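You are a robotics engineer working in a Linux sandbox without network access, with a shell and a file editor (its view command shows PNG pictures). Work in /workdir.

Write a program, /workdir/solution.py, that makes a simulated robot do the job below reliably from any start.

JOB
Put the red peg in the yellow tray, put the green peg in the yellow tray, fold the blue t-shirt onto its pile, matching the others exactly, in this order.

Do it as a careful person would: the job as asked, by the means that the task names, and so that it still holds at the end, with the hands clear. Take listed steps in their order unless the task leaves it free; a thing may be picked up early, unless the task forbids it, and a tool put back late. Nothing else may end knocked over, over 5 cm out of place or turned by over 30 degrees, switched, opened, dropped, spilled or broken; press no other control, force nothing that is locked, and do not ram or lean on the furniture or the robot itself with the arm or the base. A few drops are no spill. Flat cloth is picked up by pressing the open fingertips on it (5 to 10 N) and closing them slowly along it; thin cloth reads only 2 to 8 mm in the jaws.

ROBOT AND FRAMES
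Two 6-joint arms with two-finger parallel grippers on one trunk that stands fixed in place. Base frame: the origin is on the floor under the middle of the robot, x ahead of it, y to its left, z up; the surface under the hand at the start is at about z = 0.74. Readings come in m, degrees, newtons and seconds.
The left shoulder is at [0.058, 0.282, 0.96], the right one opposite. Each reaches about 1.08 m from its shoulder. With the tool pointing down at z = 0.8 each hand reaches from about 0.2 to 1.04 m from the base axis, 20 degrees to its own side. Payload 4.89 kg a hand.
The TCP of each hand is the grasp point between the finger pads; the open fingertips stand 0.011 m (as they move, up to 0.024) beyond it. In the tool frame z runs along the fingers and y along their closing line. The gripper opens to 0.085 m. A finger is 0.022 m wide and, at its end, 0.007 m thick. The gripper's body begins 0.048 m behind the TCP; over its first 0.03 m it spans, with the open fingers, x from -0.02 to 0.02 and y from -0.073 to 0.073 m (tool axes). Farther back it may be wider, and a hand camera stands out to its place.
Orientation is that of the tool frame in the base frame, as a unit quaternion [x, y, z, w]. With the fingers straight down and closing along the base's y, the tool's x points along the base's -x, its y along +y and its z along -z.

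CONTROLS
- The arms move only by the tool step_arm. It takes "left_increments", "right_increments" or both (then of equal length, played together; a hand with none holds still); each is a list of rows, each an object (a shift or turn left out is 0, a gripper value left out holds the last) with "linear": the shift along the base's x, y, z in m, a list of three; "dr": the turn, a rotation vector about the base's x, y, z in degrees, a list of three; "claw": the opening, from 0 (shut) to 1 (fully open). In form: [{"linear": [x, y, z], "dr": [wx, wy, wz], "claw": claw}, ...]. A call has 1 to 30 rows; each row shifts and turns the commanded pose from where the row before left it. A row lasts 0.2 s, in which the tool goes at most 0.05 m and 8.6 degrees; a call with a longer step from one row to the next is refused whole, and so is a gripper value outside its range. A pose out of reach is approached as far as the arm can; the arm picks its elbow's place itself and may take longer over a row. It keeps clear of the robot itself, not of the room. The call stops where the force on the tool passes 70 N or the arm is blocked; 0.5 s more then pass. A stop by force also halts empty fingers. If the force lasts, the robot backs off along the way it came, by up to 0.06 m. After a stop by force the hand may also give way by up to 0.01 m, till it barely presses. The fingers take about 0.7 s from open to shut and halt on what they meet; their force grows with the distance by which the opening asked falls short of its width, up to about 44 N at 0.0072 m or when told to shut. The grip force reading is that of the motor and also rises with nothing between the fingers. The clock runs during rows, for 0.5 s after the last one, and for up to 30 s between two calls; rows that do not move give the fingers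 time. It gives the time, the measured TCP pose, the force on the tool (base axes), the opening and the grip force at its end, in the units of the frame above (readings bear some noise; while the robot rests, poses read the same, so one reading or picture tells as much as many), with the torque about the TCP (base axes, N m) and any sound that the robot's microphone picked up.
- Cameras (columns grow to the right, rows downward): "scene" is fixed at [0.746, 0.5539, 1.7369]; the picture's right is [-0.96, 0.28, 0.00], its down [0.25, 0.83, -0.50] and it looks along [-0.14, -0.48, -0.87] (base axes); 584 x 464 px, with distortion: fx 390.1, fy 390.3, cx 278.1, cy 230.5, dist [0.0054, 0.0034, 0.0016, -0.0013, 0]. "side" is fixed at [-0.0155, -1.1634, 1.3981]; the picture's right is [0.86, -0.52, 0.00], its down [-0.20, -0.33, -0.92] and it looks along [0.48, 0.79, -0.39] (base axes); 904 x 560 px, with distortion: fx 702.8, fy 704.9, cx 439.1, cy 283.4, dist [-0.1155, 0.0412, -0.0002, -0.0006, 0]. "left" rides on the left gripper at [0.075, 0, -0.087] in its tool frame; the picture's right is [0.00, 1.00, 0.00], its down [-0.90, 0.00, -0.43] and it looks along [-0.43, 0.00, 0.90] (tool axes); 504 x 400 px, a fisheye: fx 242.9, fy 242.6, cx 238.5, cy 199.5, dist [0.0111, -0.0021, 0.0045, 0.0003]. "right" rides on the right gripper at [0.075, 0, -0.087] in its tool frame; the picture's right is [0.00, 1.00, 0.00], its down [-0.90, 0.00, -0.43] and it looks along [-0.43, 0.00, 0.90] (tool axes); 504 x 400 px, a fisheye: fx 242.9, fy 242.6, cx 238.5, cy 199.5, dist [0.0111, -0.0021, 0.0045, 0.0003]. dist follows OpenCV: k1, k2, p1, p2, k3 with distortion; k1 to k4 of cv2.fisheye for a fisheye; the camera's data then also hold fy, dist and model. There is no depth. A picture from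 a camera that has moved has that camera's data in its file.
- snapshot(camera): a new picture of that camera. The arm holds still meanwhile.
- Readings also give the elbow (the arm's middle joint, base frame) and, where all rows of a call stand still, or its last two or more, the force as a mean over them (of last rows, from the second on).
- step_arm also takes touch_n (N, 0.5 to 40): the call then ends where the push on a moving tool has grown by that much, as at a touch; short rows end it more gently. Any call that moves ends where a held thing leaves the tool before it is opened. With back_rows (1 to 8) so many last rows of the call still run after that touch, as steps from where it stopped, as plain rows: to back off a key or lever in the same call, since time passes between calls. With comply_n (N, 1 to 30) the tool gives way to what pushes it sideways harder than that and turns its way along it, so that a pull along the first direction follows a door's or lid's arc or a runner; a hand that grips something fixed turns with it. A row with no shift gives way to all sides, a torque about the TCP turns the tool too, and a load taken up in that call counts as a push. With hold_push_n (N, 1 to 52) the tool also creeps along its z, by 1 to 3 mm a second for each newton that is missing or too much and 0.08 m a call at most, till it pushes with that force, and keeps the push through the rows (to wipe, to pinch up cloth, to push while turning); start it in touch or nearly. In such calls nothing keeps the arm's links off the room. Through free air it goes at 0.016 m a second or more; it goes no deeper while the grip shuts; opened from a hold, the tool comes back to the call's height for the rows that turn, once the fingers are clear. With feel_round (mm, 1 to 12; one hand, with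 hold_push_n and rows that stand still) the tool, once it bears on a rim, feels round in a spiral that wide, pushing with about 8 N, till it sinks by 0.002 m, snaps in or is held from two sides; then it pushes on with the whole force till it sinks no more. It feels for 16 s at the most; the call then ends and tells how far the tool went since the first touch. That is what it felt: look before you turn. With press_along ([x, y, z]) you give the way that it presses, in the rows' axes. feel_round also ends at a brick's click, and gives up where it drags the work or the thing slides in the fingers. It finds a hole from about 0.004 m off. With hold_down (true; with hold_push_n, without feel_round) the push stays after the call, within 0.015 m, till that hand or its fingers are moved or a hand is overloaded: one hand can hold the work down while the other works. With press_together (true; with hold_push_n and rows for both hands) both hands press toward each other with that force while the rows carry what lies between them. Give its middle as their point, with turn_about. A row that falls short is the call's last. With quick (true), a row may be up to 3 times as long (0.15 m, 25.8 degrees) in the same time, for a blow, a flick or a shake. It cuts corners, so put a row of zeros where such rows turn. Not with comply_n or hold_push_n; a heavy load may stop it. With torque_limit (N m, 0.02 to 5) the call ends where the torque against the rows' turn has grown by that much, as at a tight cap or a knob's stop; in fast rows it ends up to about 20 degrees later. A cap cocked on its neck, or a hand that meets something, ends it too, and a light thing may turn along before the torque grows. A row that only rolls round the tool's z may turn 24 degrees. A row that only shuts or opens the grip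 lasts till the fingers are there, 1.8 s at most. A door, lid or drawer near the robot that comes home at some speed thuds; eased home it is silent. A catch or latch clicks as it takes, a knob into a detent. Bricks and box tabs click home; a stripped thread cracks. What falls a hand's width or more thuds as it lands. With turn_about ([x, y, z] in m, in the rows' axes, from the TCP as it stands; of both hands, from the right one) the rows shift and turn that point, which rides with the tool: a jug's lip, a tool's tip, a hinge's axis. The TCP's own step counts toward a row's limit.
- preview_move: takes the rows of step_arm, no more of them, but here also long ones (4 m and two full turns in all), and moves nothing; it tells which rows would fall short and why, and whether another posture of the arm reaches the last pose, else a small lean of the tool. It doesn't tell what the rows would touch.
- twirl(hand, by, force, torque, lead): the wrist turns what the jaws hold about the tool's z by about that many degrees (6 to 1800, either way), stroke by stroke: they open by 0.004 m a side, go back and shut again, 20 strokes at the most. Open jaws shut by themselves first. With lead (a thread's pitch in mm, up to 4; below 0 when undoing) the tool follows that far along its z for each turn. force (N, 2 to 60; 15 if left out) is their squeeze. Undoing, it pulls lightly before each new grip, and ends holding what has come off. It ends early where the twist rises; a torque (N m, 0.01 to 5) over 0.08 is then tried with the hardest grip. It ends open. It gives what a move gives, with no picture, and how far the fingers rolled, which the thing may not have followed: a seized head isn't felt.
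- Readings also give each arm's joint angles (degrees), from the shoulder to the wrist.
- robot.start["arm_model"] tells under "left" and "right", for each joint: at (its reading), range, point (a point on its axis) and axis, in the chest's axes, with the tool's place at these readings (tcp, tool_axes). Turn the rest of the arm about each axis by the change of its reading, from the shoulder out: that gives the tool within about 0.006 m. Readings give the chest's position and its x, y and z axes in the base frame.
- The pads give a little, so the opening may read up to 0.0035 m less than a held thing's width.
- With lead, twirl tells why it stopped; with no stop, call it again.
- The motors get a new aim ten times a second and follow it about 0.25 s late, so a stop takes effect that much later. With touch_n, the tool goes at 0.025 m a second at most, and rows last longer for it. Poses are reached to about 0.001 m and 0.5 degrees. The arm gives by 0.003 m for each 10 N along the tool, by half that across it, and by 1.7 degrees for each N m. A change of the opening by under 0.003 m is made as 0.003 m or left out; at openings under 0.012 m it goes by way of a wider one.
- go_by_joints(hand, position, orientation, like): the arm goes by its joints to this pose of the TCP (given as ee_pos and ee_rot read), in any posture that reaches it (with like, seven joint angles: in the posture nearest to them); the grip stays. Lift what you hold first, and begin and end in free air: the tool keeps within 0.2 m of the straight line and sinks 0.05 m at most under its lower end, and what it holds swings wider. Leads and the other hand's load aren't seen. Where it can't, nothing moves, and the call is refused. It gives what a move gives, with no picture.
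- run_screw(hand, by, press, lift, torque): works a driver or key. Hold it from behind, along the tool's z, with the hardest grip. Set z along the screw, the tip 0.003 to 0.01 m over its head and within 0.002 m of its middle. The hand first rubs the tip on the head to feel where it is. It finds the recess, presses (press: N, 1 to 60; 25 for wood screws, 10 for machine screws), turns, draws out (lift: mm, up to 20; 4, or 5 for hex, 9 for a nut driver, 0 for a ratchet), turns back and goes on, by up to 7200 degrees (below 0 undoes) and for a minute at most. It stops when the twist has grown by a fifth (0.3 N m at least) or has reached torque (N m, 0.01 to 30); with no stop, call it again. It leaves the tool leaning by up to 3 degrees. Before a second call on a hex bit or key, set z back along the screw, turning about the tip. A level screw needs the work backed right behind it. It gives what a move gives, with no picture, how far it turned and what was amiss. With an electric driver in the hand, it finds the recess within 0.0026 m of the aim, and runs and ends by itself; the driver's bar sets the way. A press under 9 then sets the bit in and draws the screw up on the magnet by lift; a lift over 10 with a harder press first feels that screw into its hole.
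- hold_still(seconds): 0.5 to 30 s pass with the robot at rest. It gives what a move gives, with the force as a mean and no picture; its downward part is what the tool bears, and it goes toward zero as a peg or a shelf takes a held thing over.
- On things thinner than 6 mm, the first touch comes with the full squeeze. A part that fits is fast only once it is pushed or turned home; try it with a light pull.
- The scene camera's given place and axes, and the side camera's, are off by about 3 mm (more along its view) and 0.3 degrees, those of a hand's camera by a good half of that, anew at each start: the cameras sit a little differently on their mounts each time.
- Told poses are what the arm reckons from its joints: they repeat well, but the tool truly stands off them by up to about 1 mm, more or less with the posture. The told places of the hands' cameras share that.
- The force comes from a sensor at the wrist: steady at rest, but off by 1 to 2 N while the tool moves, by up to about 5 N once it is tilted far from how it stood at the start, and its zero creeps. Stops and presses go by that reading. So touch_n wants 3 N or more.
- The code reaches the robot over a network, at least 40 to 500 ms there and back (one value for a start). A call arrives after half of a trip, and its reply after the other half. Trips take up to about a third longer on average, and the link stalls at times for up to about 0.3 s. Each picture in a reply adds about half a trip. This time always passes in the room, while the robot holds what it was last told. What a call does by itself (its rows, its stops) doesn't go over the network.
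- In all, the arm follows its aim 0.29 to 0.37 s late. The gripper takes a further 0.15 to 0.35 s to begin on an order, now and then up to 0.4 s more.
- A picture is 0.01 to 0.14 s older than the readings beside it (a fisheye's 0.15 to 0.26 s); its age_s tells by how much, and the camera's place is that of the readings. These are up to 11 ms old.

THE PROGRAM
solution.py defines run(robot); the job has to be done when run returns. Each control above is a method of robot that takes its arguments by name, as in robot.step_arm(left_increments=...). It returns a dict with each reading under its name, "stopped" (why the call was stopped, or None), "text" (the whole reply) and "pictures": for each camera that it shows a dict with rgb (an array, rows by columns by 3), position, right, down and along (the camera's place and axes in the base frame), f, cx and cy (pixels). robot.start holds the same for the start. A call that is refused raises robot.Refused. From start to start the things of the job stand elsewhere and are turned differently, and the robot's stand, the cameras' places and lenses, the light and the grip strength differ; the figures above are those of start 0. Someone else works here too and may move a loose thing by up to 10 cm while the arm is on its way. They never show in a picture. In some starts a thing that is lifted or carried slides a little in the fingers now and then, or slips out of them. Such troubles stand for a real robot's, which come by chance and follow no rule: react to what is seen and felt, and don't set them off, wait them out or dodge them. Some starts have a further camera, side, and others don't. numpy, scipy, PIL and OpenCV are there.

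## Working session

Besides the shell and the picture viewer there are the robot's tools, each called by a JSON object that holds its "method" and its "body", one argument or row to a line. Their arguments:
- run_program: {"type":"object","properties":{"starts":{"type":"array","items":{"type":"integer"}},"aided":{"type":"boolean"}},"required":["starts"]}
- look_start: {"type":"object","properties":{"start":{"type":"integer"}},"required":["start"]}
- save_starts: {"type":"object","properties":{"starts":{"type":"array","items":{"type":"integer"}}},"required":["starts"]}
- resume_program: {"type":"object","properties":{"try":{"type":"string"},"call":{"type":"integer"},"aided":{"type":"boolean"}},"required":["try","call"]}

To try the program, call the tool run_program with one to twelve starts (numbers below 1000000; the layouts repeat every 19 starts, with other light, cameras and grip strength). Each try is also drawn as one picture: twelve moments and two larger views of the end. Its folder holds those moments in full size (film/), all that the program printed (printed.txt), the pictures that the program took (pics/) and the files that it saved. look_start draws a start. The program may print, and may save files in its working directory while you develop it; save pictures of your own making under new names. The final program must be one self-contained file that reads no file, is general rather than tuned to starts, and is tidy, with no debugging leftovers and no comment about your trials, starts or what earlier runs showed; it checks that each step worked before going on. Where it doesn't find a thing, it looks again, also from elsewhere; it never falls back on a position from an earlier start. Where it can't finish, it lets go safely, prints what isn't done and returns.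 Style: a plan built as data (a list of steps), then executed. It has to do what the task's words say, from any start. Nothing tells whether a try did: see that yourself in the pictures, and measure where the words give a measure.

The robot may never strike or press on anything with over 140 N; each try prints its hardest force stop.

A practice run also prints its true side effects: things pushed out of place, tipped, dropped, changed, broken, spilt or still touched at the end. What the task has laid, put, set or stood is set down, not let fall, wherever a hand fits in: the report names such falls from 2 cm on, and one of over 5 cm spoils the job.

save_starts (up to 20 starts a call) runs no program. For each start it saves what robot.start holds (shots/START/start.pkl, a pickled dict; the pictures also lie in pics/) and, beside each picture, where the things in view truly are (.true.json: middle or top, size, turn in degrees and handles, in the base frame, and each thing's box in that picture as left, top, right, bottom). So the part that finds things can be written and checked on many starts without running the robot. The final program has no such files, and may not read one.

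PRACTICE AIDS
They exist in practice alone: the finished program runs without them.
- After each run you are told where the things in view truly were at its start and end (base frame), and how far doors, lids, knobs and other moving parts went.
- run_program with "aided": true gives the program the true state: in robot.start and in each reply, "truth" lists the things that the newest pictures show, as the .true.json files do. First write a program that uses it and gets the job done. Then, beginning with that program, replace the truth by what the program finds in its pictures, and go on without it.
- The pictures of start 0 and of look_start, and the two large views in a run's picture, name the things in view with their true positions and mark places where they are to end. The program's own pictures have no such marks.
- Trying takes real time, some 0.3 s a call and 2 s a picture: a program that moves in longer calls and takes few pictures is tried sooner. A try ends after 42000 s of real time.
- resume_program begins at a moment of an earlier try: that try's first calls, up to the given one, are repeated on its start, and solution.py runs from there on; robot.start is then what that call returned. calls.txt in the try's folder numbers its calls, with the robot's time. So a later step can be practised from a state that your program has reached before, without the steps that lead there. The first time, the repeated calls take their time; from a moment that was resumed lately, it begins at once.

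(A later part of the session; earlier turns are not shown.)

```bash
cd /workdir; cat dev/p4_shirt.py
```

```text
# ---------------------------------------------------------------- handling cloth

FINGERTIP = 0.0225  # how far the half open fingertips stand beyond the TCP
PRESS, STIFFNESS = 6.0, 3300.0  # the force of the fingertips on the cloth, and how the arm gives
FIRM = 10.0  # the least squeeze in which cloth does not slide
PINCH = 0.045  # the opening from which a ridge of cloth is raised
NEARLY_SHUT = 0.015


def hold(hand, tip, yaw, lean=0.0, toward=0.0, spare=0.022):
    """The aim that puts the fingertips at tip, leaning as asked or as the reach demands."""
    rot = leaned(hand, tip, yaw, lean, toward, spare, FINGERTIP) or tool(yaw, *longest_lean(hand, tip))
    return Aim(tip - FINGERTIP * rot.apply([0, 0, 1]), rot)


def angles_of(rot):
    """The yaw, the lean and the heading of the lean of a tool orientation."""
    fingers = rot.apply([0, 0, 1])
    lean, toward = heading_of((-fingers[2], length(fingers[:2]))), heading_of(fingers)
    return np.degrees((tool(0, lean, toward).inv() * rot).as_rotvec()[2]) * -1, lean, toward


def fingertips(arms, hand):
    return arms.pos[hand] + FINGERTIP * arms.rot[hand].apply([0, 0, 1])


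def tip_reach(gap):
    """How far the fingertips stand beyond the TCP at this opening."""
    return TIPS - 0.0575 + np.sqrt(0.0575 ** 2 - (gap / 2 - 0.006) ** 2)


def pressing(point, yaw, gap, lean, rake, height):
    """The aim with fingertips at a point, leaned along the heading yaw and raked across it."""
    tilt = lean * way(yaw) + rake * way(yaw + 90)
    rot = tool(yaw, length(tilt), heading_of(tilt))
    tip = at(point, TABLE + height + 0.0105 * np.sin(np.radians(abs(lean))))
    return Aim(tip - tip_reach(gap) * rot.apply([0, 0, 1]), rot, claw(gap))


def first_reached(hand, paths):
    for path in paths:
        if all(reaches(hand, aim.pos, aim.rot, 0.015) for aim in path):
            log("   grip", hand, path[0].pos.round(3), np.round(angles_of(path[0].rot)))  # dev
            return path
    raise Unfinished("the shirt lies out of reach")


def pinch(hand, point, yaw):
    """Aims that raise a ridge along the heading yaw, the hand as upright as its reach allows."""
    tilts = sorted(((lean, rake) for lean in range(-24, 25, 4) for rake in range(-8, 9, 4)),
                   key=lambda tilt: abs(tilt[0]) + 4 * abs(tilt[1]))
    return first_reached(hand, ([pressing(point, yaw, gap, *tilt, 0.0) for gap in (PINCH, NEARLY_SHUT)] for tilt in tilts))


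def scoop(hand, edge, yaw, opening, thickness, most_lean=24):
    """Aims that keep the inner fingertip pressed on the cloth while the outer one closes in along the table.

    The frame edge lies on the edge of the cloth and points away from it.
    """
    inward = np.sign(wrap(yaw - edge.heading))

    def aim(gap, lean):
        rake = min(np.arcsin(thickness / (gap + 0.007)), np.radians(18))
        return pressing(edge.point(0.005 - opening + gap / 2), yaw, gap, lean, inward * np.degrees(rake),
                        thickness - gap / 2 * np.sin(rake) - 0.002)

    leans = sorted(range(-most_lean, most_lean + 1, 4), key=abs)
    gaps = [*np.arange(opening, 0.028, -0.0125), NEARLY_SHUT]
    return first_reached(hand, ([aim(gap, lean) for gap in gaps] for lean in leans))


def take_cloth(job, **paths):
    """Press the open fingertips on the cloth and close them along it until they hold it firmly."""
    arms = job.arms

    def over(rise):
        return {hand: path[0]._replace(pos=path[0].pos + [0, 0, rise]) for hand, path in paths.items()}

    carry(job, over(0.08), over(0.04))
    free = {hand: arms.force(hand)[2] for hand in paths}
    carry(job, over(0.014), over(0.005), over(0.0))
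    longest = max(map(len, paths.values()))
    for hand, path in paths.items():
        sink = np.clip((PRESS + free[hand] - arms.force(hand)[2]) / STIFFNESS, -0.002, 0.003)
        path = [aim._replace(pos=aim.pos - [0, 0, sink]) for aim in path[:1] * (longest - len(path)) + path]
        paths[hand] = path[:-1] + [path[-1]._replace(claw=0.0)]
    arms.move({hand: path + [Aim()] * 3 for hand, path in paths.items()}, 0.007)
    for _ in range(2):
        weak = {hand: path[-1].pos for hand, path in paths.items() if arms.squeeze(hand) < FIRM or not holds_cloth(job, hand)}
        if weak:
            arms.move({hand: [Aim(pos + [0, 0, 0.008]), Aim(claw=claw(0.033)), Aim(pos - [0, 0, 0.0007]), Aim(),
                              Aim(pos, claw=0.0)] + [Aim()] * 3 for hand, pos in weak.items()})
    if not all(holds_cloth(job, hand) for hand in paths):
        raise Unfinished("the fingers did not get hold of the shirt")


def holds_cloth(job, hand):
    return 0.0015 < job.arms.width(hand) < 0.025


def pull_taut(job, most):
    """Draw the right hand away from the left until the cloth pulls. Gives the spacing of the fingertips."""
    arms = job.arms

    def span():
        return (fingertips(arms, "right") - fingertips(arms, "left"))[:2]

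    away = max(most / length(span()) - 1, 0) * span()
    arms.go("right", Aim(arms.pos["right"] + at(away, 0)), step=0.004, touch_n=3)
    log("   taut", round(length(span()), 3), "of", round(most, 3))  # dev
    return length(span()) - 0.003


def release(job, *hands, opening=0.04):
    arms = job.arms
    paths = {}
    for hand in hands:
        back = arms.pos[hand] - 0.035 * arms.rot[hand].apply([0, 0, 1])
        inward = 0.02 * way(heading_of(arm_base(hand) - back)) * (length((arm_base(hand) - back)[:2]) > 0.7)
        paths[hand] = [Aim(claw=claw(opening)), Aim(back), Aim(back + at(inward, 0.035))]
    arms.move(paths)


def carry(job, *stations, step=ROW_SHIFT):
    """Take the held cloth through stations, each of which gives an aim for the hands that hold it."""
    if not job.arms.move({hand: [station[hand] for station in stations] for hand in stations[0]}, step) and (job.arms.reading["stopped"] or job.arms.missed > 0.04):
        raise Unfinished("the arms did not get where they had to")


def swing(job, goal, yaws, count=5):
    """Stations on the way to goal, between which the line through both hands turns evenly."""
    start = [fingertips(job.arms, hand) for hand in HANDS]
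    end = [goal[hand].pos + FINGERTIP * goal[hand].rot.apply([0, 0, 1]) for hand in HANDS]
    first, last = (heading_of(right - left) for left, right in (start, end))
    stations = []
    for share in np.arange(1, count) / count:
        left, right = np.add(start, share * np.subtract(end, start))
        spacing = np.interp(share, (0, 1), [length((right - left)[:2]) for left, right in (start, end)])
        half = spacing / 2 * way(first + share * wrap(last - first))
        middle = (left + right)[:2] / 2
        stations.append({hand: hold(hand, at(middle + sign * half, tip[2]), np.interp(share, (0, 1), yaws[hand]))
                         for hand, sign, tip in zip(HANDS, (-1, 1), (left, right))})
    return stations + [goal]


def loose_shirt(job, top):
    x, y = top.xy[..., 0], top.xy[..., 1]
    on_table = (x > job.table.near - 0.06) & (x < job.table.far) & (y < job.table.left)
    parts = top.patches(top.cloth & on_table & ~job.pile.holds(top.xy, 0.015), 0.02)
    return Shape(top, parts[0]) if parts else None


def look_at_shirt(job):
    top = overview(job, (0.03, 0.05))
    if "DRY" in globals(): top = DRY_TOP(job)  # dev
    peek(job, "side")  # dev
    return loose_shirt(job, top)


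# ---------------------------------------------------------------- folding

HALF_WIDTH = 0.14  # of the folded shirt
ROLL = 0.004  # how much more cloth a rounded fold takes than shows from above
RIDGE = 0.012  # how far outside the line on which it is pinched a fold has to be
ALONG = range(60, 121, 4)


def neck_y(job):
    """Where the neckline lies while the shirt is folded along the table's front edge."""
    return float(np.clip(job.pile.origin[1] + 0.88, 0.415, 0.45))


def hang_and_lay(job, yaws, left_y, spacing, most, drop, end_x, end_lean):
    """Hang the shirt from both hands over the back of the table and lay it down toward the robot."""
    def station(x, z, lean):
        return {hand: hold(hand, at((x, y), z), 90, lean, 0) for hand, y in zip(HANDS, (left_y, left_y - spacing))}

    start_x = min(end_x + drop + 0.04, job.table.far - 0.07, 1.02)
    low = TABLE + 0.008 + 0.022 * np.sin(np.radians(end_lean))
    carry(job, *swing(job, station(start_x, TABLE + drop + 0.01, 15), {hand: (yaws[hand], 90) for hand in HANDS}))
    if most > spacing:
        spacing = pull_taut(job, most)
    peek(job, "scene")  # dev
    carry(job, *[station(start_x, TABLE + drop + 0.01, 15)] * 2, station(start_x - 0.075, TABLE + drop - 0.07, 15),
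          station((start_x + end_x) / 2 - 0.03, TABLE + 0.43 * drop, end_lean),
          station(end_x + 0.03, low + 0.02, end_lean), station(end_x, low, end_lean), step=0.04)
    release(job, *HANDS)


def spread_shirt(job):
    """Lift the heap by its shoulders, take one side of the shirt by both ends and lay it flat, face up."""
    arms = job.arms
    shirt = look_at_shirt(job)
    neck, fit = shirt.collar(TO_CUFF, TO_CUFF)
    log("   heap", neck.origin.round(3), round(neck.heading, 1), round(fit, 2))  # dev
    take_cloth(job, left=pinch("left", neck.point(-0.068, 0.215), neck.heading),
               right=pinch("right", neck.point(-0.035, -0.143), neck.heading))

    lane = Frame((max(job.table.near + 0.06, 0.36), max(0.12, job.pile.origin[1] + 0.63)), 6)
    run = max(min(job.table.near + 0.53, 0.96) - lane.origin[0], 0.46)

    def shoulders(along, z):
        return {"left": hold("left", at(lane.point(along), z - 0.03), lane.heading, 20, lane.heading),
                "right": hold("right", at(lane.point(along + 0.01, PINCH - 0.35), z), lane.heading, 20, lane.heading)}

    raised = {hand: Aim(arms.pos[hand] + at(-0.08 * way(neck.heading), 0.2)) for hand in HANDS}
    carry(job, raised, *[shoulders(0.0, 1.4)] * 3, shoulders(0.08, 1.395), shoulders(run, 1.0))
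    release(job, "right")
    arms.go("right", Aim(at(lane.point(0.12, -0.16), 1.08), tool(), 1.0))
    top = Top([arms.picture("right")], TABLE + 0.003)
    if "DRY" in globals(): top = DRY_TOP(job, [lane.point(0.02, 0.02), lane.point(0.02, -0.45), lane.point(0.4, -0.45), lane.point(0.4, 0.02)])  # dev
    peek(job, "side")  # dev
    corner = Frame(loose_shirt(job, top).farthest(lane.heading + 140), lane.heading)
    take_cloth(job, right=pinch("right", corner.point(0.025, -0.01 - PINCH / 2), lane.heading))
    hang_and_lay(job, dict.fromkeys(HANDS, lane.heading), neck_y(job) - 0.075, 0.54, 0.6, 0.56, max(job.table.near, 0.37), 0)


def fold_first_side(job):
    """Pinch the far fold line and turn the shirt over by it, so that this side falls on its back."""
    shirt = look_at_shirt(job)
    neck, fit = shirt.collar(TO_FOLD, TO_SHOULDER, ALONG)
    side = shirt.side(neck, -0.6, -0.32, -1)
    flap = HALF_BODY - HALF_WIDTH - RIDGE
    hem = shirt.ends(side, flap)[0]
    log("   flat", neck.origin.round(3), round(neck.heading, 1), round(fit, 2), "side", round(side.heading, 1), neck.local(side.point(hem)).round(3), round(shirt.area, 3))  # dev
    at_collar, at_hem = neck.point(-0.038, -HALF_WIDTH - RIDGE), side.point(hem + 0.025, flap)
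    yaw = heading_of(at_collar - at_hem)
    take_cloth(job, left=pinch("left", at_collar, yaw), right=pinch("right", at_hem, yaw))
    hang_and_lay(job, dict.fromkeys(HANDS, yaw), neck_y(job) - 0.038, length(at_collar - at_hem) + 0.033, 0.0,
                 HALF_WIDTH + HALF_SPAN + 0.02 - PINCH / 2, max(job.table.near + 0.005, 0.405) + PINCH / 2, 12)


def fold_second_side(job):
    """Take the far sleeve and the far corner of the hem and lay them over the back."""
    shirt = look_at_shirt(job)
    neck, fit = shirt.collar(TO_FOLD, TO_SHOULDER, ALONG)
    first = shirt.side(neck, -0.6, -0.08, 1)
    fold = Frame(first.point(0, -2 * HALF_WIDTH), first.heading)
    local = fold.local(shirt.points)
    sleeve = local[local[:, 1] < local[:, 1].min() + 0.04 + PINCH / 2].mean(axis=0)
    side = shirt.side(fold, -0.6, -0.32, -1)
    corner = fold.local(side.point(shirt.ends(side, 0.035)[0] + 0.025, 0.002 + PINCH / 2))
    log("   one side", neck.origin.round(3), round(neck.heading, 1), round(fit, 2), "fold", round(first.heading, 1), first.local(neck.origin).round(3), "sleeve", sleeve.round(3), "corner", corner.round(3), round(shirt.area, 3), "edge", [round(float(shirt.ends(Frame(first.point(u), first.heading + 90))[1]), 3) for u in (-0.04, -0.15, -0.3, -0.45, -0.6)])  # dev
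    grips = dict(zip(HANDS, (sleeve, corner)))
    take_cloth(job, **{hand: pinch(hand, fold.point(*grip), fold.heading) for hand, grip in grips.items()})

    def station(share, height):
        aims = {}
        for hand, (along, left) in grips.items():
            flap = -left - PINCH / 2
            tip = fold.point(along, left + share * (flap - 2 * ROLL - left))
            aims[hand] = hold(hand, at(tip, TABLE + 0.02 + height * flap), fold.heading, share * 15, fold.heading - 90)
        return aims

    carry(job, station(0.2, 0.38), station(0.42, 0.8), station(0.6, 0.8), station(0.86, 0.27), station(1.0, 0.0), step=0.04)
    peek(job, "side")  # dev
    release(job, *HANDS)


NEAR_END, FAR_END = -0.177, 0.183  # from the middle of the pile to where the fold and the tips of the collar belong
PRINT = np.array([-0.216, 0.005])  # from the neckline
UPPER_HALF = FAR_END - NEAR_END
HALF_FOLD = 0.025  # how much cloth the half fold takes up in its bend


def fold_in_half(job):
    """Take both shoulder corners and turn them over onto the hem."""
    shirt = look_at_shirt(job)
    neck, fit = shirt.collar(TO_FOLD, TO_FOLD, ALONG)
    sides = {"left": shirt.side(neck, -0.6, -0.08, -1), "right": shirt.side(neck, -0.6, -0.08, 1)}
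    strip = Frame(np.mean([side.origin for side in sides.values()], axis=0), np.mean([side.heading for side in sides.values()]))
    note(lambda: ("   strip", neck.origin.round(3), round(neck.heading, 1), round(fit, 2), [round(float(s.heading), 1) for s in sides.values()], strip.local(neck.origin).round(3), "widths", [np.round(shirt.ends(Frame(strip.point(u), strip.heading + 90)), 3).tolist() for u in (-0.035, -0.15, -0.3, -0.45, -0.6)]))  # dev
    alpha, opening = 30, PINCH
    hem = np.mean([shirt.ends(strip, left)[0] for left in (-0.11, 0.0, 0.11)])
    crease = (NECK_TIP[0] + hem) / 2 - (UPPER_HALF - (NECK_TIP[0] - hem - HALF_FOLD) / 2)
    signs = dict(zip(HANDS, (-1, 1)))
    paths, starts = {}, {}
    for hand, sign in signs.items():
        corner = np.array([shirt.ends(strip, sign * 0.12)[1] - 0.006,
                           shirt.ends(Frame(strip.point(-0.045), strip.heading + 90))[int(sign > 0)]])
        corner -= (0, sign * 0.011 * max(35 - alpha, 0) / 35)
        edge = Frame(strip.point(*corner), strip.heading + sign * alpha)
        paths[hand] = scoop(hand, edge, edge.heading - 90, opening, 0.004)
        starts[hand] = strip.local(edge.point(0.007 - opening))
        log("     ", hand, "corner", corner.round(3), "start", starts[hand].round(3), "hem", round(hem, 3), "crease", round(crease, 3))  # dev
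    job.strip = Frame(strip.point(hem), strip.heading)
    job.hem_sides = shirt.ends(Frame(strip.point(hem + 0.03), strip.heading + 90))
    take_cloth(job, **paths)
    flap = np.mean([start[0] for start in starts.values()]) - crease
    middle, spacing = (starts["right"][1] + starts["left"][1]) / 2, starts["right"][1] - starts["left"][1]

    def station(past, height, turn, ahead=0.0):
        aims = {}
        for hand, sign in signs.items():
            along = crease - past + (starts[hand][0] - crease - flap) * way(turn)[0]
            yaw = strip.heading - 90 + sign * heading_of((way(alpha)[0], way(alpha)[1] * way(turn)[0]))
            lean = min(np.degrees(np.arcsin(way(alpha)[1] * way(turn)[1])), 55)
            rot = tool(yaw, lean, yaw + 90 - sign * 90) * Rotation.from_euler("x", -ahead * (hand == "right"), degrees=True)
            aims[hand] = hold(hand, at(strip.point(along, middle + sign * spacing / 2), TABLE + 0.02 + height), *angles_of(rot))
        return aims

    carry(job, station(0.03 - flap, 0.045, 35, 35), station(0.125 - flap, 0.14, 80, 55),
          station(-0.05, flap - 0.04, 92, 40), station(0.04, flap - 0.04, 100, 20), step=0.04)
    peek(job, "scene")  # dev
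    spacing += 0.012
    end = flap + 0.005
    carry(job, *[station(0.04, flap - 0.04, 100, 20)] * 2, station(end - 0.2, 0.25, 110, 10), station(end - 0.095, 0.15, 135),
          station(end - 0.012, 0.05, 165), station(end, 0.0, 180), step=0.035)
    peek(job, "scene")  # dev
    release(job, *HANDS)


def see_bundle(job):
    """The folded shirt and a frame in the middle of its fold that points to its collar."""
    look_at_shirt(job)
    shirt = loose_shirt(job, DRY_TOP(job) if "DRY" in globals() else Top(job.pictures, TABLE + 0.014))
    sides = [shirt.side(job.strip, 0.04, 0.24, sign) for sign in (-1, 1)]
    middle = Frame(np.mean([side.origin for side in sides], axis=0), np.mean([side.heading for side in sides]) - 180)
    bundle = Frame(middle.point(np.mean([shirt.ends(middle, left)[0] for left in (-0.09, 0, 0.09)])), middle.heading)
    note(lambda: ("   bundle", bundle.origin.round(3), round(bundle.heading, 1), "hem", bundle.local(job.strip.origin).round(3), "lengths", [np.round(shirt.ends(bundle, s), 3).tolist() for s in (0.12, 0.071, 0, -0.071, -0.12)], "widths", [np.round(shirt.ends(Frame(bundle.point(u), bundle.heading + 90)), 3).tolist() for u in (0.03, 0.15, 0.25)]))  # dev
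    mark = print_on(Top(job.pictures, TABLE + 0.025), shirt.top.grown(shirt.mask, 0.02))
    job.upper = UPPER_HALF if mark is None else (bundle.local(mark) - PRINT)[0] + 0.012
    note(lambda: ("   neck by print", (bundle.local(mark) - PRINT).round(3)))  # dev
    return shirt, bundle


def slide_bundle(job):
    """Press on both ends of the fold and slide the folded shirt to where the left hand reaches its open end."""
    job.slid = None
    for by in np.arange(0, 0.2, 0.02):
        if reaches("left", at(job.strip.point(0.02 + by, -0.14), TABLE + 0.03), tool(0, 8, job.strip.heading + 180)):
            break
    log("   slide", by)  # dev
    if not by:
        return
    shirt, bundle = see_bundle(job)

    def station(back, height):
        return {hand: hold(hand, at(bundle.point(0.05 - back, sign * 0.115), TABLE + height + 0.0015), bundle.heading + 90, 8, bundle.heading - sign * 90)._replace(claw=claw(0.04))
                for hand, sign in zip(HANDS, (1, -1))}

    carry(job, station(0, 0.1), station(0, 0.05))
    carry(job, station(0, 0.02), station(0, 0.011), station(0, 0.007))
    carry(job, station(by + 0.02, 0.007), station(by + 0.02, 0.07), step=0.025)
    job.slid = bundle.local(job.strip.origin)[0]
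    job.strip = Frame(job.strip.point(by + 0.015), job.strip.heading)


def print_on(top, mask):
    marks = [top.xy[printed].mean(axis=0) for printed in top.prints() if mask[printed].mean() > 0.9]
    return marks[0] if marks else None


def push_pile(job, by):
    """Slide the pile this far to the left with the open fingertips of the right hand."""
    pile, sign = job.pile, np.sign(by)
    rot = tool(pile.heading - sign * 90, 35, pile.heading + sign * 90)
    side = pile.point(0, -sign * (pile.size[1] / 2 + 0.009))

    def aim(ahead, height, opening=None):
        return Aim(at(side + [0, ahead], TABLE + 0.0105 + height) - 0.011 * rot.apply([0, 0, 1]), rot, opening)

    job.arms.go("right", aim(-sign * 0.04, 0.16, 1.0), aim(-sign * 0.03, 0.02))
    job.arms.go("right", aim(-sign * 0.025, 0), aim(by, 0), aim(by - sign * 0.03, 0.003), step=0.02)
    job.arms.go("right", aim(by - sign * 0.06, 0.14))
    job.pile = Box(pile.origin + [0, by], pile.heading, pile.size)


def bring_pile_near(job):
    """Slide the pile to the left if the left hand does not reach where it has to lay the shirt."""
    job.home = job.pile.origin
    for by in np.arange(0, 0.3, 0.02):
        rot = leaned("left", at(job.pile.point(0.105, 0.095) + [0, by], PILE_TOP + 0.02), 0, spare=0.01, beyond=FINGERTIP)
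        if rot and -rot.apply([0, 0, 1])[2] > np.cos(np.radians(55)):
            break
    log("   push", by)  # dev
    if by > 0:
        push_pile(job, by + 0.015)
        job.pile = Box(job.pile.origin - [0, 0.015], job.pile.heading, job.pile.size)


def put_pile_back(job):
    by = (job.home - job.pile.origin)[1]
    if abs(by) > 0.012:
        push_pile(job, by)
        look_at_pile(job)  # dev


def see_pile(job):
    found = find_pile(Top.around(job.pictures, PILE_TOP - 0.012, job.pile.origin, 0.26, 0.002))
    log("   pile", job.pile, "->", found)  # dev
    if found and length(found.origin - job.pile.origin) < 0.12 and found.size[1] < 0.3:
        job.pile = found
    return job.pile


def lay_on_pile(job):
    """Scoop up all layers at both shoulders, lift the folded shirt and lay it on the pile, fold first."""
    shirt, bundle = see_bundle(job)
    pile = job.pile if "DRY" in globals() else see_pile(job)
    drop = (job.slid or bundle.local(job.strip.origin)[0]) - 0.018
    signs = dict(zip(HANDS, (1, -1)))
    sides = dict(zip(HANDS, shirt.ends(Frame(bundle.point(drop), bundle.heading + 90))[::-1]))
    paths, grips = {}, {}
    for (hand, sign), hem_side in zip(signs.items(), job.hem_sides):
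        overhang = sign * (sides[hand] - bundle.local(job.strip.point(0, hem_side))[1])
        opening = np.clip(0.048 + overhang, 0.055, 0.075)
        paths[hand] = scoop(hand, Frame(bundle.point(drop, sides[hand]), bundle.heading + sign * 90), bundle.heading, opening, 0.008)
        grips[hand] = sides[hand] - sign * (opening - 0.013)
        log("     ", hand, "overhang", round(overhang, 3), "opening", round(opening, 3))  # dev
    take_cloth(job, **paths)
    middle, spacing = (grips["left"] + grips["right"]) / 2, grips["left"] - grips["right"]

    def station(frame, floor, along, height, forward=0.0, inward=15.0):
        aims = {}
        for hand, sign in signs.items():
            tilt = np.array([forward, -sign * inward]) @ frame.axes
            aims[hand] = hold(hand, at(frame.point(along, middle + sign * spacing / 2), floor + height), frame.heading,
                              length(tilt), heading_of(tilt), 0.01)
        return aims

    carry(job, station(bundle, TABLE, drop - 0.015, 0.06), station(bundle, TABLE, drop - 0.09, 0.19),
          station(bundle, TABLE, 0.09, drop + 0.11, 0, 5))
    peek(job, "side")  # dev
    spacing += 0.01
    near = (NEAR_END + FAR_END - np.clip(job.upper, 0.34, 0.385)) / 2
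    end = near + drop
    yaws = dict.fromkeys(HANDS, (bundle.heading, pile.heading))
    carry(job, *swing(job, station(pile, PILE_TOP, near - 0.01, drop + 0.05, 0, 5), yaws))
    peek(job)  # dev
    lean = 35
    carry(job, station(pile, PILE_TOP, near + 0.005, drop - 0.015, 0, 5), station(pile, PILE_TOP, end - 0.12, 0.145, lean * 0.6),
          station(pile, PILE_TOP, end - 0.025, 0.06, lean), station(pile, PILE_TOP, end, 0.024, lean, 20), step=0.035)
    peek(job)  # dev
    release(job, *HANDS, opening=0.05)
    look_at_pile(job)


def look_at_pile(job):
    pile = job.pile
    job.arms.move({"left": [Aim(at((0.55, 0.2), 1.15), tool(), 1.0)],
                   "right": [hover("right", pile.point(0.05), 1.14, pile.heading, 1.0)]})
    top = Top.around([job.arms.picture("right")], PILE_TOP + 0.012, pile.origin, 0.36, 0.0015)
    peek(job)  # dev
    note(lambda: ("   on pile", pile, *(f(pile.local(top.xy[top.patches(top.cloth, 0.02)[0]]), axis=0).round(3) for f in (np.min, np.max)), "neck", pile.local(print_on(top, top.cloth) - PRINT @ pile.axes).round(3)))  # dev
```

```bash
cd /workdir; cat dev/p2_see.py dev/p2b_shape.py dev/p3_pegs.py
```

```text
# ---------------------------------------------------------------- seeing

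def fisheye_pixels(picture, points):
    """Where points show in a hand camera, and which of them the open gripper leaves in view."""
    offset = points - np.asarray(picture["position"], np.float32)
    right, down, along = (offset @ np.asarray(picture[axis], np.float32) for axis in ("right", "down", "along"))
    off_axis = np.hypot(right, down)
    angle = np.arctan2(off_axis, along)
    scale = angle * (1 + angle ** 2 * np.polyval(picture["dist"][::-1], angle ** 2)) / np.maximum(off_axis, 1e-6)
    right, down = right * scale, down * scale
    column, row = right * picture["f"] + picture["cx"], down * picture["fy"] + picture["cy"]
    clear = (down < 0.12) | ((np.abs(right) < 0.3) & (down < 0.5))
    inside = (angle < 1.0) & (row > 1) & (column > 1) & (column < picture["rgb"].shape[1] - 2)
    return column.astype(np.float32), row.astype(np.float32), clear & inside


class Top:
    """Hand camera pictures drawn onto the level plane z, each spot from the nearest camera."""

    def __init__(self, pictures, z, low=(0.15, -1.0), high=(1.3, 1.0), cell=0.0025):
        self.low, self.cell = np.array(low, float), cell
        x, y = np.meshgrid(*(np.arange(a, b, cell, dtype=np.float32) for a, b in zip(low, high)), indexing="ij")
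        self.xy = np.dstack([x, y])
        spots = np.dstack([x, y, np.full_like(x, z)])
        rgb = np.zeros(spots.shape, np.uint8)
        nearest = np.full(x.shape, np.inf)
        for picture in pictures:
            column, row, clear = fisheye_pixels(picture, spots)
            distance = np.hypot(x - picture["position"][0], y - picture["position"][1])
            better = clear & (distance < nearest)
            rgb[better] = cv2.remap(np.ascontiguousarray(picture["rgb"]), column, row, cv2.INTER_LINEAR)[better]
            nearest[better] = distance[better]
        self.rgb, self.seen = rgb, np.isfinite(nearest)
        red, green, blue = cv2.split(cv2.GaussianBlur(rgb.astype(np.float32), (0, 0), 0.7) + 4)
        lit = self.seen & (red + green + blue > 60)
        self.colour = {
            "blue": lit & (blue > 1.6 * red) & (blue > 1.2 * green),
            "red": lit & (green < 0.6 * red) & (blue < 0.7 * red),
            "green": lit & (green > 1.15 * red) & (green > 1.25 * blue),
            "yellow": lit & (blue < 0.33 * green) & (green > 0.65 * red) & (green < 1.1 * red),
            "wood": lit & (red > 1.3 * blue) & (green > 0.65 * red) & (green < 1.02 * red),
        }
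        self.cloth = filled(self.colour["blue"])

    @classmethod
    def around(cls, pictures, z, point, radius, cell=0.001):
        return cls(pictures, z, np.asarray(point[:2]) - radius, np.asarray(point[:2]) + radius, cell)

    def patches(self, mask, least_area):
        """The connected parts of a mask that are large enough, largest first."""
        _, labels, stats, _ = cv2.connectedComponentsWithStats(mask.astype(np.uint8))
        areas = stats[1:, cv2.CC_STAT_AREA] * self.cell ** 2
        return [labels == index + 1 for index in np.argsort(-areas) if areas[index] >= least_area]

    def grown(self, mask, margin):
        return self.distance_to(mask) <= margin

    def distance_to(self, mask):
        return cv2.distanceTransform((~mask).astype(np.uint8), cv2.DIST_L2, 5) * self.cell

    def outline(self, mask):
        contours, _ = cv2.findContours(mask.astype(np.uint8), cv2.RETR_EXTERNAL, cv2.CHAIN_APPROX_NONE)
        return self.low + self.cell * max(contours, key=len)[:, 0, ::-1]

    def sample(self, image, points):
        index = np.clip(np.round((np.asarray(points) - self.low) / self.cell).astype(int), 0, np.array(image.shape[:2]) - 1)
        return image[index[..., 0], index[..., 1]]

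    def prints(self):
        """The printed patches on cloth: holes in the blue that are mostly white."""
        white = self.rgb.min(axis=2) > 1.8 * np.median(self.rgb[self.colour["blue"]][:, 0]) + 20
        holes = self.grown(self.cloth & ~self.colour["blue"], 0.012) & self.cloth
        return [part for part in self.patches(holes, 0.004) if white[part].mean() > 0.08]


def filled(mask):
    contours, _ = cv2.findContours(mask.astype(np.uint8), cv2.RETR_EXTERNAL, cv2.CHAIN_APPROX_SIMPLE)
    return cv2.drawContours(np.zeros(mask.shape, np.uint8), contours, -1, 1, cv2.FILLED) > 0


class Box(Frame):
    """A rectangle: a frame at its middle and its size along the frame's axes."""

    def __init__(self, origin, heading, size):
        super().__init__(origin, heading)
        self.size = np.array(size, float)

    @classmethod
    def around(cls, points, heading):
        frame = Frame(points[0], heading)
        local = frame.local(points)
        low, high = local.min(axis=0), local.max(axis=0)
        return cls(frame.point(*(low + high) / 2), heading, high - low)

    @classmethod
    def tightest(cls, points):
        """The smallest rectangle around the points, its first axis along its longer side."""
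        _, (first, second), angle = cv2.minAreaRect(np.float32(points) * 1000)
        return cls.around(points, wrap(angle if first >= second else angle + 90, 180))

    def holds(self, points, margin=0.0):
        return (np.abs(self.local(points)) <= self.size / 2 + margin).all(axis=-1)

    def __repr__(self): return f"Box({self.origin.round(4).tolist()}, {self.heading:.1f}, {self.size.round(4).tolist()})"  # dev


Table = namedtuple("Table", "near far left right")


def find_table(top):
    parts = top.patches(top.colour["wood"] | top.colour["yellow"] | top.cloth, 0.3)
    if not parts:
        return None
    x, y = top.xy[parts[0]].T
    return Table(*np.percentile(x, [0.2, 99.9]), *np.percentile(y, [99.9, 0.1]))


def find_tray(top):
    for part in top.patches(top.colour["yellow"] & ~top.cloth, 0.004):
        if top.seen[top.grown(part, 0.004)].all():
            return Box.tightest(top.xy[part])
    return None


def find_peg(top, colour, table):
    mask = top.colour[colour] & (top.xy[..., 1] < table.left) & (top.xy[..., 1] > table.right)
    for printed in top.prints() if top.cloth.any() else ():
        mask &= ~printed
    for part in top.patches(top.grown(mask, 0.003), 0.0004):
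        points = top.xy[part & mask]
        peg = Box.around(points, wrap(heading_of(np.linalg.eigh(np.cov(points.T))[1][:, 1]), 180))
        if 0.025 < peg.size[0] < 0.11 and peg.size[1] < 0.045:
            return peg
    return None


def find_pile(top):
    """The folded shirts: a printed blue rectangle. Its first axis points to the collar."""
    for part in top.patches(top.cloth, 0.05):
        pile = Box.tightest(top.xy[part])
        marks = [top.xy[printed].mean(axis=0) for printed in top.prints() if part[printed].all()]
        if marks and part.sum() * top.cell ** 2 > 0.88 * pile.size.prod():
            toward_print = pile.local(marks[0])[0] > 0
            return Box(pile.origin, wrap(pile.heading + 180 * toward_print), pile.size)
    return None


# ---------------------------------------------------------------- the shape of a t-shirt

# Half the upper outline of the spread shirt, from the middle of the neckline to the lower end of
# the cuff, as (toward the collar, sideways).
UPPER_OUTLINE = np.array([(0.0, 0.0), (0.003, 0.03), (0.011, 0.055), (0.021, 0.071), (0.003, 0.096),
                          (-0.034, 0.207), (-0.137, 0.374), (-0.268, 0.3)])
NECK_TIP = UPPER_OUTLINE[3]
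TO_FOLD, TO_SHOULDER, TO_CUFF = 0.135, 0.22, 0.57  # lengths along that outline
HEM, HALF_BODY, HALF_SPAN = 0.654, 0.235, 0.374


def upper_outline(left, right):
    """Points of the outline this far to both sides of the neckline, and points just inside them."""
    corners = np.vstack([UPPER_OUTLINE[:0:-1] * [1, -1], UPPER_OUTLINE])
    run = np.append(0, np.cumsum(np.linalg.norm(np.diff(corners, axis=0), axis=1)))
    stations = run[-1] / 2 + np.arange(-right, left, 0.007)
    points = np.column_stack([np.interp(stations, run, column) for column in corners.T])
    inward = np.gradient(points, axis=0)[:, ::-1] * [-1, 1]
    return points, points + 0.015 * inward / np.linalg.norm(inward, axis=1, keepdims=True)


class Shape:
    """The part of a top view that the loose shirt covers."""

    def __init__(self, top, mask):
        self.top, self.mask = top, mask
        self.points, self.outline = top.xy[mask], top.outline(mask)
        self.area = mask.sum() * top.cell ** 2
        self.depth = top.distance_to(~mask) - top.distance_to(mask)

    def depth_at(self, points):
        index = (np.moveaxis(points, -1, 0).T - self.top.low).T / self.top.cell
        return map_coordinates(self.depth, index, order=1, mode="nearest")

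    def collar(self, left, right, headings=range(0, 360, 4)):
        """The frame at the neckline, pointing away from the hem, and the share of the outline that fits."""
        edge, inside = upper_outline(left, right)
        weights = np.where(np.abs(edge[:, 1]) < 0.11, 2.0, 1.0)

        def misfit(origins, heading, limit):
            axes = Frame((0, 0), heading).axes
            off = np.minimum(np.abs(self.depth_at(origins[..., None, :] + edge @ axes)) / limit, 1)
            outside = self.depth_at(origins[..., None, :] + inside @ axes) < 0
            return np.maximum(off ** 2, outside) @ weights / weights.sum()

        guesses = []
        for heading in headings:
            tips = np.array([NECK_TIP, NECK_TIP * [1, -1]]) @ Frame((0, 0), heading).axes
            origins = (self.outline[::3, None] - tips).reshape(-1, 2)
            scores = misfit(origins, heading, 0.014)
            guesses.append((scores.min(), *origins[scores.argmin()], heading))
        guess = np.array(min(guesses)[1:])
        best = minimize(lambda pose: misfit(pose[:2], pose[2], 0.009), guess, method="Nelder-Mead",
                        options={"initial_simplex": guess + np.vstack([np.zeros(3), np.diag([0.005, 0.005, 2])])})
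        return Frame(best.x[:2], wrap(best.x[2])), 1 - best.fun

    def side(self, frame, start, end, sign):
        """The straight edge to the left (sign 1) or right (-1) of a frame, between two places along it."""
        outline = frame.local(self.outline)
        stations = np.linspace(start, end, 15)
        offsets = [sign * np.max(sign * outline[np.abs(outline[:, 0] - along) < 0.006, 1], initial=-1.0)
                   for along in stations]
        slope, offset = theilslopes(offsets, stations, method="joint")[:2]
        return Frame(frame.point(0, offset), frame.heading + np.degrees(np.arctan(slope)))

    def ends(self, frame, left=0.0):
        """From where to where the cloth reaches along a line parallel to the frame's first axis."""
        along = np.arange(-1, 1, 0.001)
        covered = along[self.depth_at(frame.point(0, left) + along[:, None] * frame.axes[0]) > 0]
        if not covered.size:
            raise Unfinished("the shirt does not lie as expected")
        return covered.min(), covered.max()

    def farthest(self, heading):
        return self.outline[np.argmax(self.outline @ way(heading))]


# ---------------------------------------------------------------- the workplace

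class Job:
    """The arms and what is known of the workplace."""

    def __init__(self, robot):
        self.arms = Arms(robot)
        self.table = self.pile = self.tray = None
        self.pictures = []


def hover(hand, point, z, yaw, opening=None):
    pos = at(point, z)
    return Aim(pos, leaned(hand, pos, yaw), opening)


def overview(job, shift=(0.0, 0.0)):
    """Raise both open hands over the table and take a picture with each."""
    job.arms.move({hand: [hover(hand, np.add(spot, shift), 1.33, 0.0, 1.0)]
                   for hand, spot in zip(HANDS, ((0.57, 0.25), (0.57, -0.33)))})
    job.pictures = [job.arms.picture(hand) for hand in HANDS]
    return Top(job.pictures, TABLE + 0.005)


def search(job, what, finder):
    """What the finder makes of an overview, taken from further places if it finds nothing."""
    for shift in ((0.0, 0.0), (0.08, -0.12), (-0.08, 0.08)):
        found = finder(overview(job, shift))
        if found is not None:
            return found
    raise Unfinished("cannot see " + what)


def survey(job):
    def workplace(top):
        found = (find_table(top), find_tray(Top(job.pictures, TABLE + TRAY_RIM / 2)),
                 find_pile(Top(job.pictures, PILE_TOP - 0.012)))
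        return found if all(found) else None

    job.table, job.tray, job.pile = search(job, "the table with the tray and the pile", workplace)
    log("survey", np.round(job.table, 3), job.tray, job.pile)  # dev


# ---------------------------------------------------------------- the pegs

PEG_MIDDLE = 0.009
TRAY_FLOOR, TRAY_RIM = 0.004, 0.03
PILE_TOP = TABLE + 0.039
PEG_OPENING = 0.046
OVER_TABLE, OVER_RIM, OVER_CLOTH = 0.028, 0.043, 0.075  # heights at which a peg is carried


def peg_grip(point, floor, yaw, lean):
    """The tool pose that holds a peg lying on the floor at point, along the heading yaw."""
    rot = tool(yaw, lean, yaw)
    tilt = np.radians(abs(lean))
    z = floor + 0.003 + TIPS * np.cos(tilt) + 0.011 * np.sin(tilt)
    return at(point - 0.015 * rot.apply([0, 0, 1])[:2], z), rot


def peg_lean(hand, point, yaw, leans=(0, 10, -10, 20, -20)):
    """The least lean along the peg with which the hand can take it and lift it, or None."""
    for lean in leans:
        pos, rot = peg_grip(point, TABLE, yaw, lean)
        if reaches(hand, pos + [0, 0, 0.03], rot):
            return lean
    return None


def aim_at_peg(job, hand, colour, peg):
    """Bring the open hand over the peg until a close look finds it where it was expected."""
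    for _ in range(4):
        job.arms.go(hand, hover(hand, peg.origin, TABLE + 0.17, peg.heading, 1.0))
        top = Top.around([job.arms.picture(hand)], TABLE + PEG_MIDDLE, peg.origin, 0.17)
        seen = find_peg(top, colour, job.table)
        log("   peg", colour, peg, "->", seen)  # dev
        if seen is None:
            break
        if length(seen.origin - peg.origin) < 0.02 and abs(wrap(seen.heading - peg.heading, 180)) < 20:
            return Box(seen.origin, peg.heading + wrap(seen.heading - peg.heading, 180), seen.size), top
        peg = seen
    return None, None


def free_grip(top, peg, colour):
    """How far from the peg's middle to grip it so that the fingers meet nothing else."""
    others = top.colour["blue"] | top.colour["green" if colour == "red" else "red"]
    along, across = np.abs(peg.local(top.xy[others])[:, 1]) < PEG_OPENING / 2 + 0.009, peg.local(top.xy[others])[:, 0]
    offsets = sorted(np.linspace(-0.036, 0.036, 13), key=abs)
    return min(offsets, key=lambda offset: max(20, np.sum(along & (np.abs(across - offset) < 0.012))))


def draw_peg_near(job, hand, peg):
    """Press the shut fingertips on a peg that lies too far away to be gripped, and draw it toward the arm."""
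    arms = job.arms
    aim = hold(hand, at(peg.origin, TABLE + PEG_MIDDLE), 90 if hand == "left" else -90)
    arms.go(hand, Aim(aim.pos + [0, 0, 0.04], aim.rot, 0.0))
    arms.go(hand, Aim(aim.pos), touch_n=4)
    near = arms.pos[hand] + at(0.14 * way(heading_of(arm_base(hand) - aim.pos)), 0)
    arms.go(hand, Aim(near), Aim(near + [0, 0, 0.1]), step=0.025)


def take_peg(job, hand, colour, peg):
    """Grip the peg. Gives the heading and lean of the grip, or None if the peg is not held."""
    arms = job.arms
    peg, top = aim_at_peg(job, hand, colour, peg)
    lean = peg and peg_lean(hand, peg.origin, peg.heading)
    if lean is None:
        if peg:
            draw_peg_near(job, hand, peg)
        return None
    offset = free_grip(top, peg, colour)
    pos, rot = peg_grip(peg.point(offset), TABLE, peg.heading, lean)
    arms.go(hand, Aim(pos + [0, 0, 0.045], rot, claw(PEG_OPENING)))
    arms.go(hand, Aim(pos), touch_n=5)
    arms.go(hand, Aim(claw=0.0))
    held = holds_peg(job, hand)
    if held and abs(offset) < 0.015:
        return peg.heading, lean
    if held:
        arms.go(hand, Aim(arms.pos[hand] + np.append(np.sign(offset) * 0.07 * way(peg.heading), 0.001)), step=0.02)
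    let_go(job, hand, PEG_OPENING)
    return None


def let_go(job, hand, opening):
    arms = job.arms
    arms.go(hand, Aim(claw=claw(opening)))
    back = arms.pos[hand] - 0.06 * arms.rot[hand].apply([0, 0, 1])
    arms.go(hand, Aim(back), hover(hand, back, TABLE + 0.19, 0.0, 1.0))


def holds_peg(job, hand):
    return 0.008 < job.arms.width(hand) < 0.03 and "left the tool" not in (job.arms.reading["stopped"] or "")


def carry_peg(job, hand, point, yaw, lean, height):
    """Carry the held peg this high over the table to point. True if it is still held."""
    arms = job.arms
    pos, rot = peg_grip(point, TABLE + height, yaw, lean)
    arms.go(hand, Aim(at(arms.pos[hand], pos[2])), Aim(pos, rot), step=0.03)
    return holds_peg(job, hand)


def put_peg_down(job, hand, point, floor, yaw, lean, height):
    """Carry the peg to point and set it on the floor there, unless it slips out on the way."""
    if holds_peg(job, hand) and carry_peg(job, hand, point, yaw, lean, height):
        pos, rot = peg_grip(point, floor, yaw, lean)
        job.arms.go(hand, Aim(pos - [0, 0, 0.002], rot), touch_n=4)
    let_go(job, hand, job.arms.width(hand) + 0.012)


def crosses(top, clearance, start, end):
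    """Whether the straight way from start to end comes close to cloth."""
    line = np.linspace(start[:2], end[:2], 30)
    return top.sample(clearance, line).min() < 0.04


def hand_over_spot(job, top, colour, peg, lean):
    """A bare spot that both hands reach, with the heading in which the peg is to lie there."""
    to_cloth = top.distance_to(top.cloth)
    taken = top.cloth | top.colour["yellow"] | top.colour["green" if colour == "red" else "red"]
    room = top.distance_to(taken)
    spots = []
    for x in np.arange(job.table.near + 0.06, job.table.far - 0.12, 0.025):
        for y in np.arange(-0.2, job.table.left - 0.22, 0.025):
            spot = np.array([x, y])
            if top.sample(room, spot) < 0.07:
                continue
            yaw = heading_of(at(spot, 0) - arm_base("right"))
            next_lean = peg_lean("right", spot, yaw)
            if next_lean is not None and peg_lean("left", spot, yaw, [lean]) is not None:
                detours = crosses(top, to_cloth, peg, spot) + 2 * crosses(top, to_cloth, spot, job.tray.origin)
                spots.append((detours + 0.01 * abs(next_lean) + length(spot - job.tray.origin), x, y, yaw))
    if not spots:
        raise Unfinished("there is no bare spot to pass the peg on")
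    _, x, y, yaw = min(spots)
    return np.array([x, y]), yaw


def pass_peg_on(job, top, colour, lean):
    """The left hand lays its peg where the right hand reaches it."""
    start = job.arms.pos["left"]
    spot, yaw = hand_over_spot(job, top, colour, start, lean)
    log("   spot", spot, yaw)  # dev
    height = OVER_CLOTH if crosses(top, top.distance_to(top.cloth), start, spot) else OVER_TABLE
    put_peg_down(job, "left", spot, TABLE, yaw, lean, height)


def tray_in_place(job, lean):
    """Hold the peg just past the tray and look whether the tray still stands where it was seen."""
    pos = peg_grip(job.tray.origin + [0.065, 0.0], TABLE + OVER_RIM, 0.0, lean)[0]
    job.arms.go("right", Aim(pos, leaned("right", pos, 0.0, lean)), step=0.03)
    top = Top.around([job.arms.picture("right")], TABLE + TRAY_RIM - 0.005, job.tray.origin, 0.25, 0.002)
    parts = top.patches(top.colour["yellow"] & ~top.cloth, 0.003)
    log("   tray", job.tray, "->", [(Box.tightest(top.xy[p]), job.tray.holds(top.xy[p], 0.012).mean()) for p in parts])  # dev
    return bool(parts) and job.tray.holds(top.xy[parts[0]], 0.012).mean() > 0.9


def lay_peg_in_tray(job, top, colour, yaw, lean):
    """The right hand lays its peg in the free half of the tray, or back again if the tray has gone."""
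    place, floor = job.arms.pos["right"][:2], TABLE
    beside = job.tray.origin + [0.02, 0.14]
    height = OVER_CLOTH if crosses(top, top.distance_to(top.cloth), place, beside) else OVER_RIM
    if carry_peg(job, "right", beside, 0.0, lean, height) and tray_in_place(job, lean):
        other = find_peg(top, "green" if colour == "red" else "red", job.table)
        halves = [job.tray.point(side * 0.024) for side in (-1, 1)]
        place = max(halves, key=lambda half: length(half - other.origin) if other else 0)
        floor, height, yaw = TABLE + TRAY_FLOOR, OVER_RIM, wrap(job.tray.heading + 90, 180)
    put_peg_down(job, "right", place, floor, yaw, lean, height)


def put_peg_in_tray(job, colour):
    def peg_and_tray(top):
        found = top, find_peg(top, colour, job.table), find_tray(Top(job.pictures, TABLE + TRAY_RIM / 2))
        return found if all(found) else None

    for _ in range(9):
        top, peg, job.tray = search(job, f"the {colour} peg and the tray", peg_and_tray)
        if job.tray.holds([peg.point(end * 0.025) for end in (-1, 1)]).all():
            return
        hand = "left" if peg_lean("right", peg.origin, peg.heading) is None else "right"
        grip = take_peg(job, hand, colour, peg)
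        if grip and hand == "left":
            pass_peg_on(job, top, colour, grip[1])
        elif grip:
            lay_peg_in_tray(job, top, colour, *grip)
    raise Unfinished(f"the {colour} peg would not go into the tray")
```

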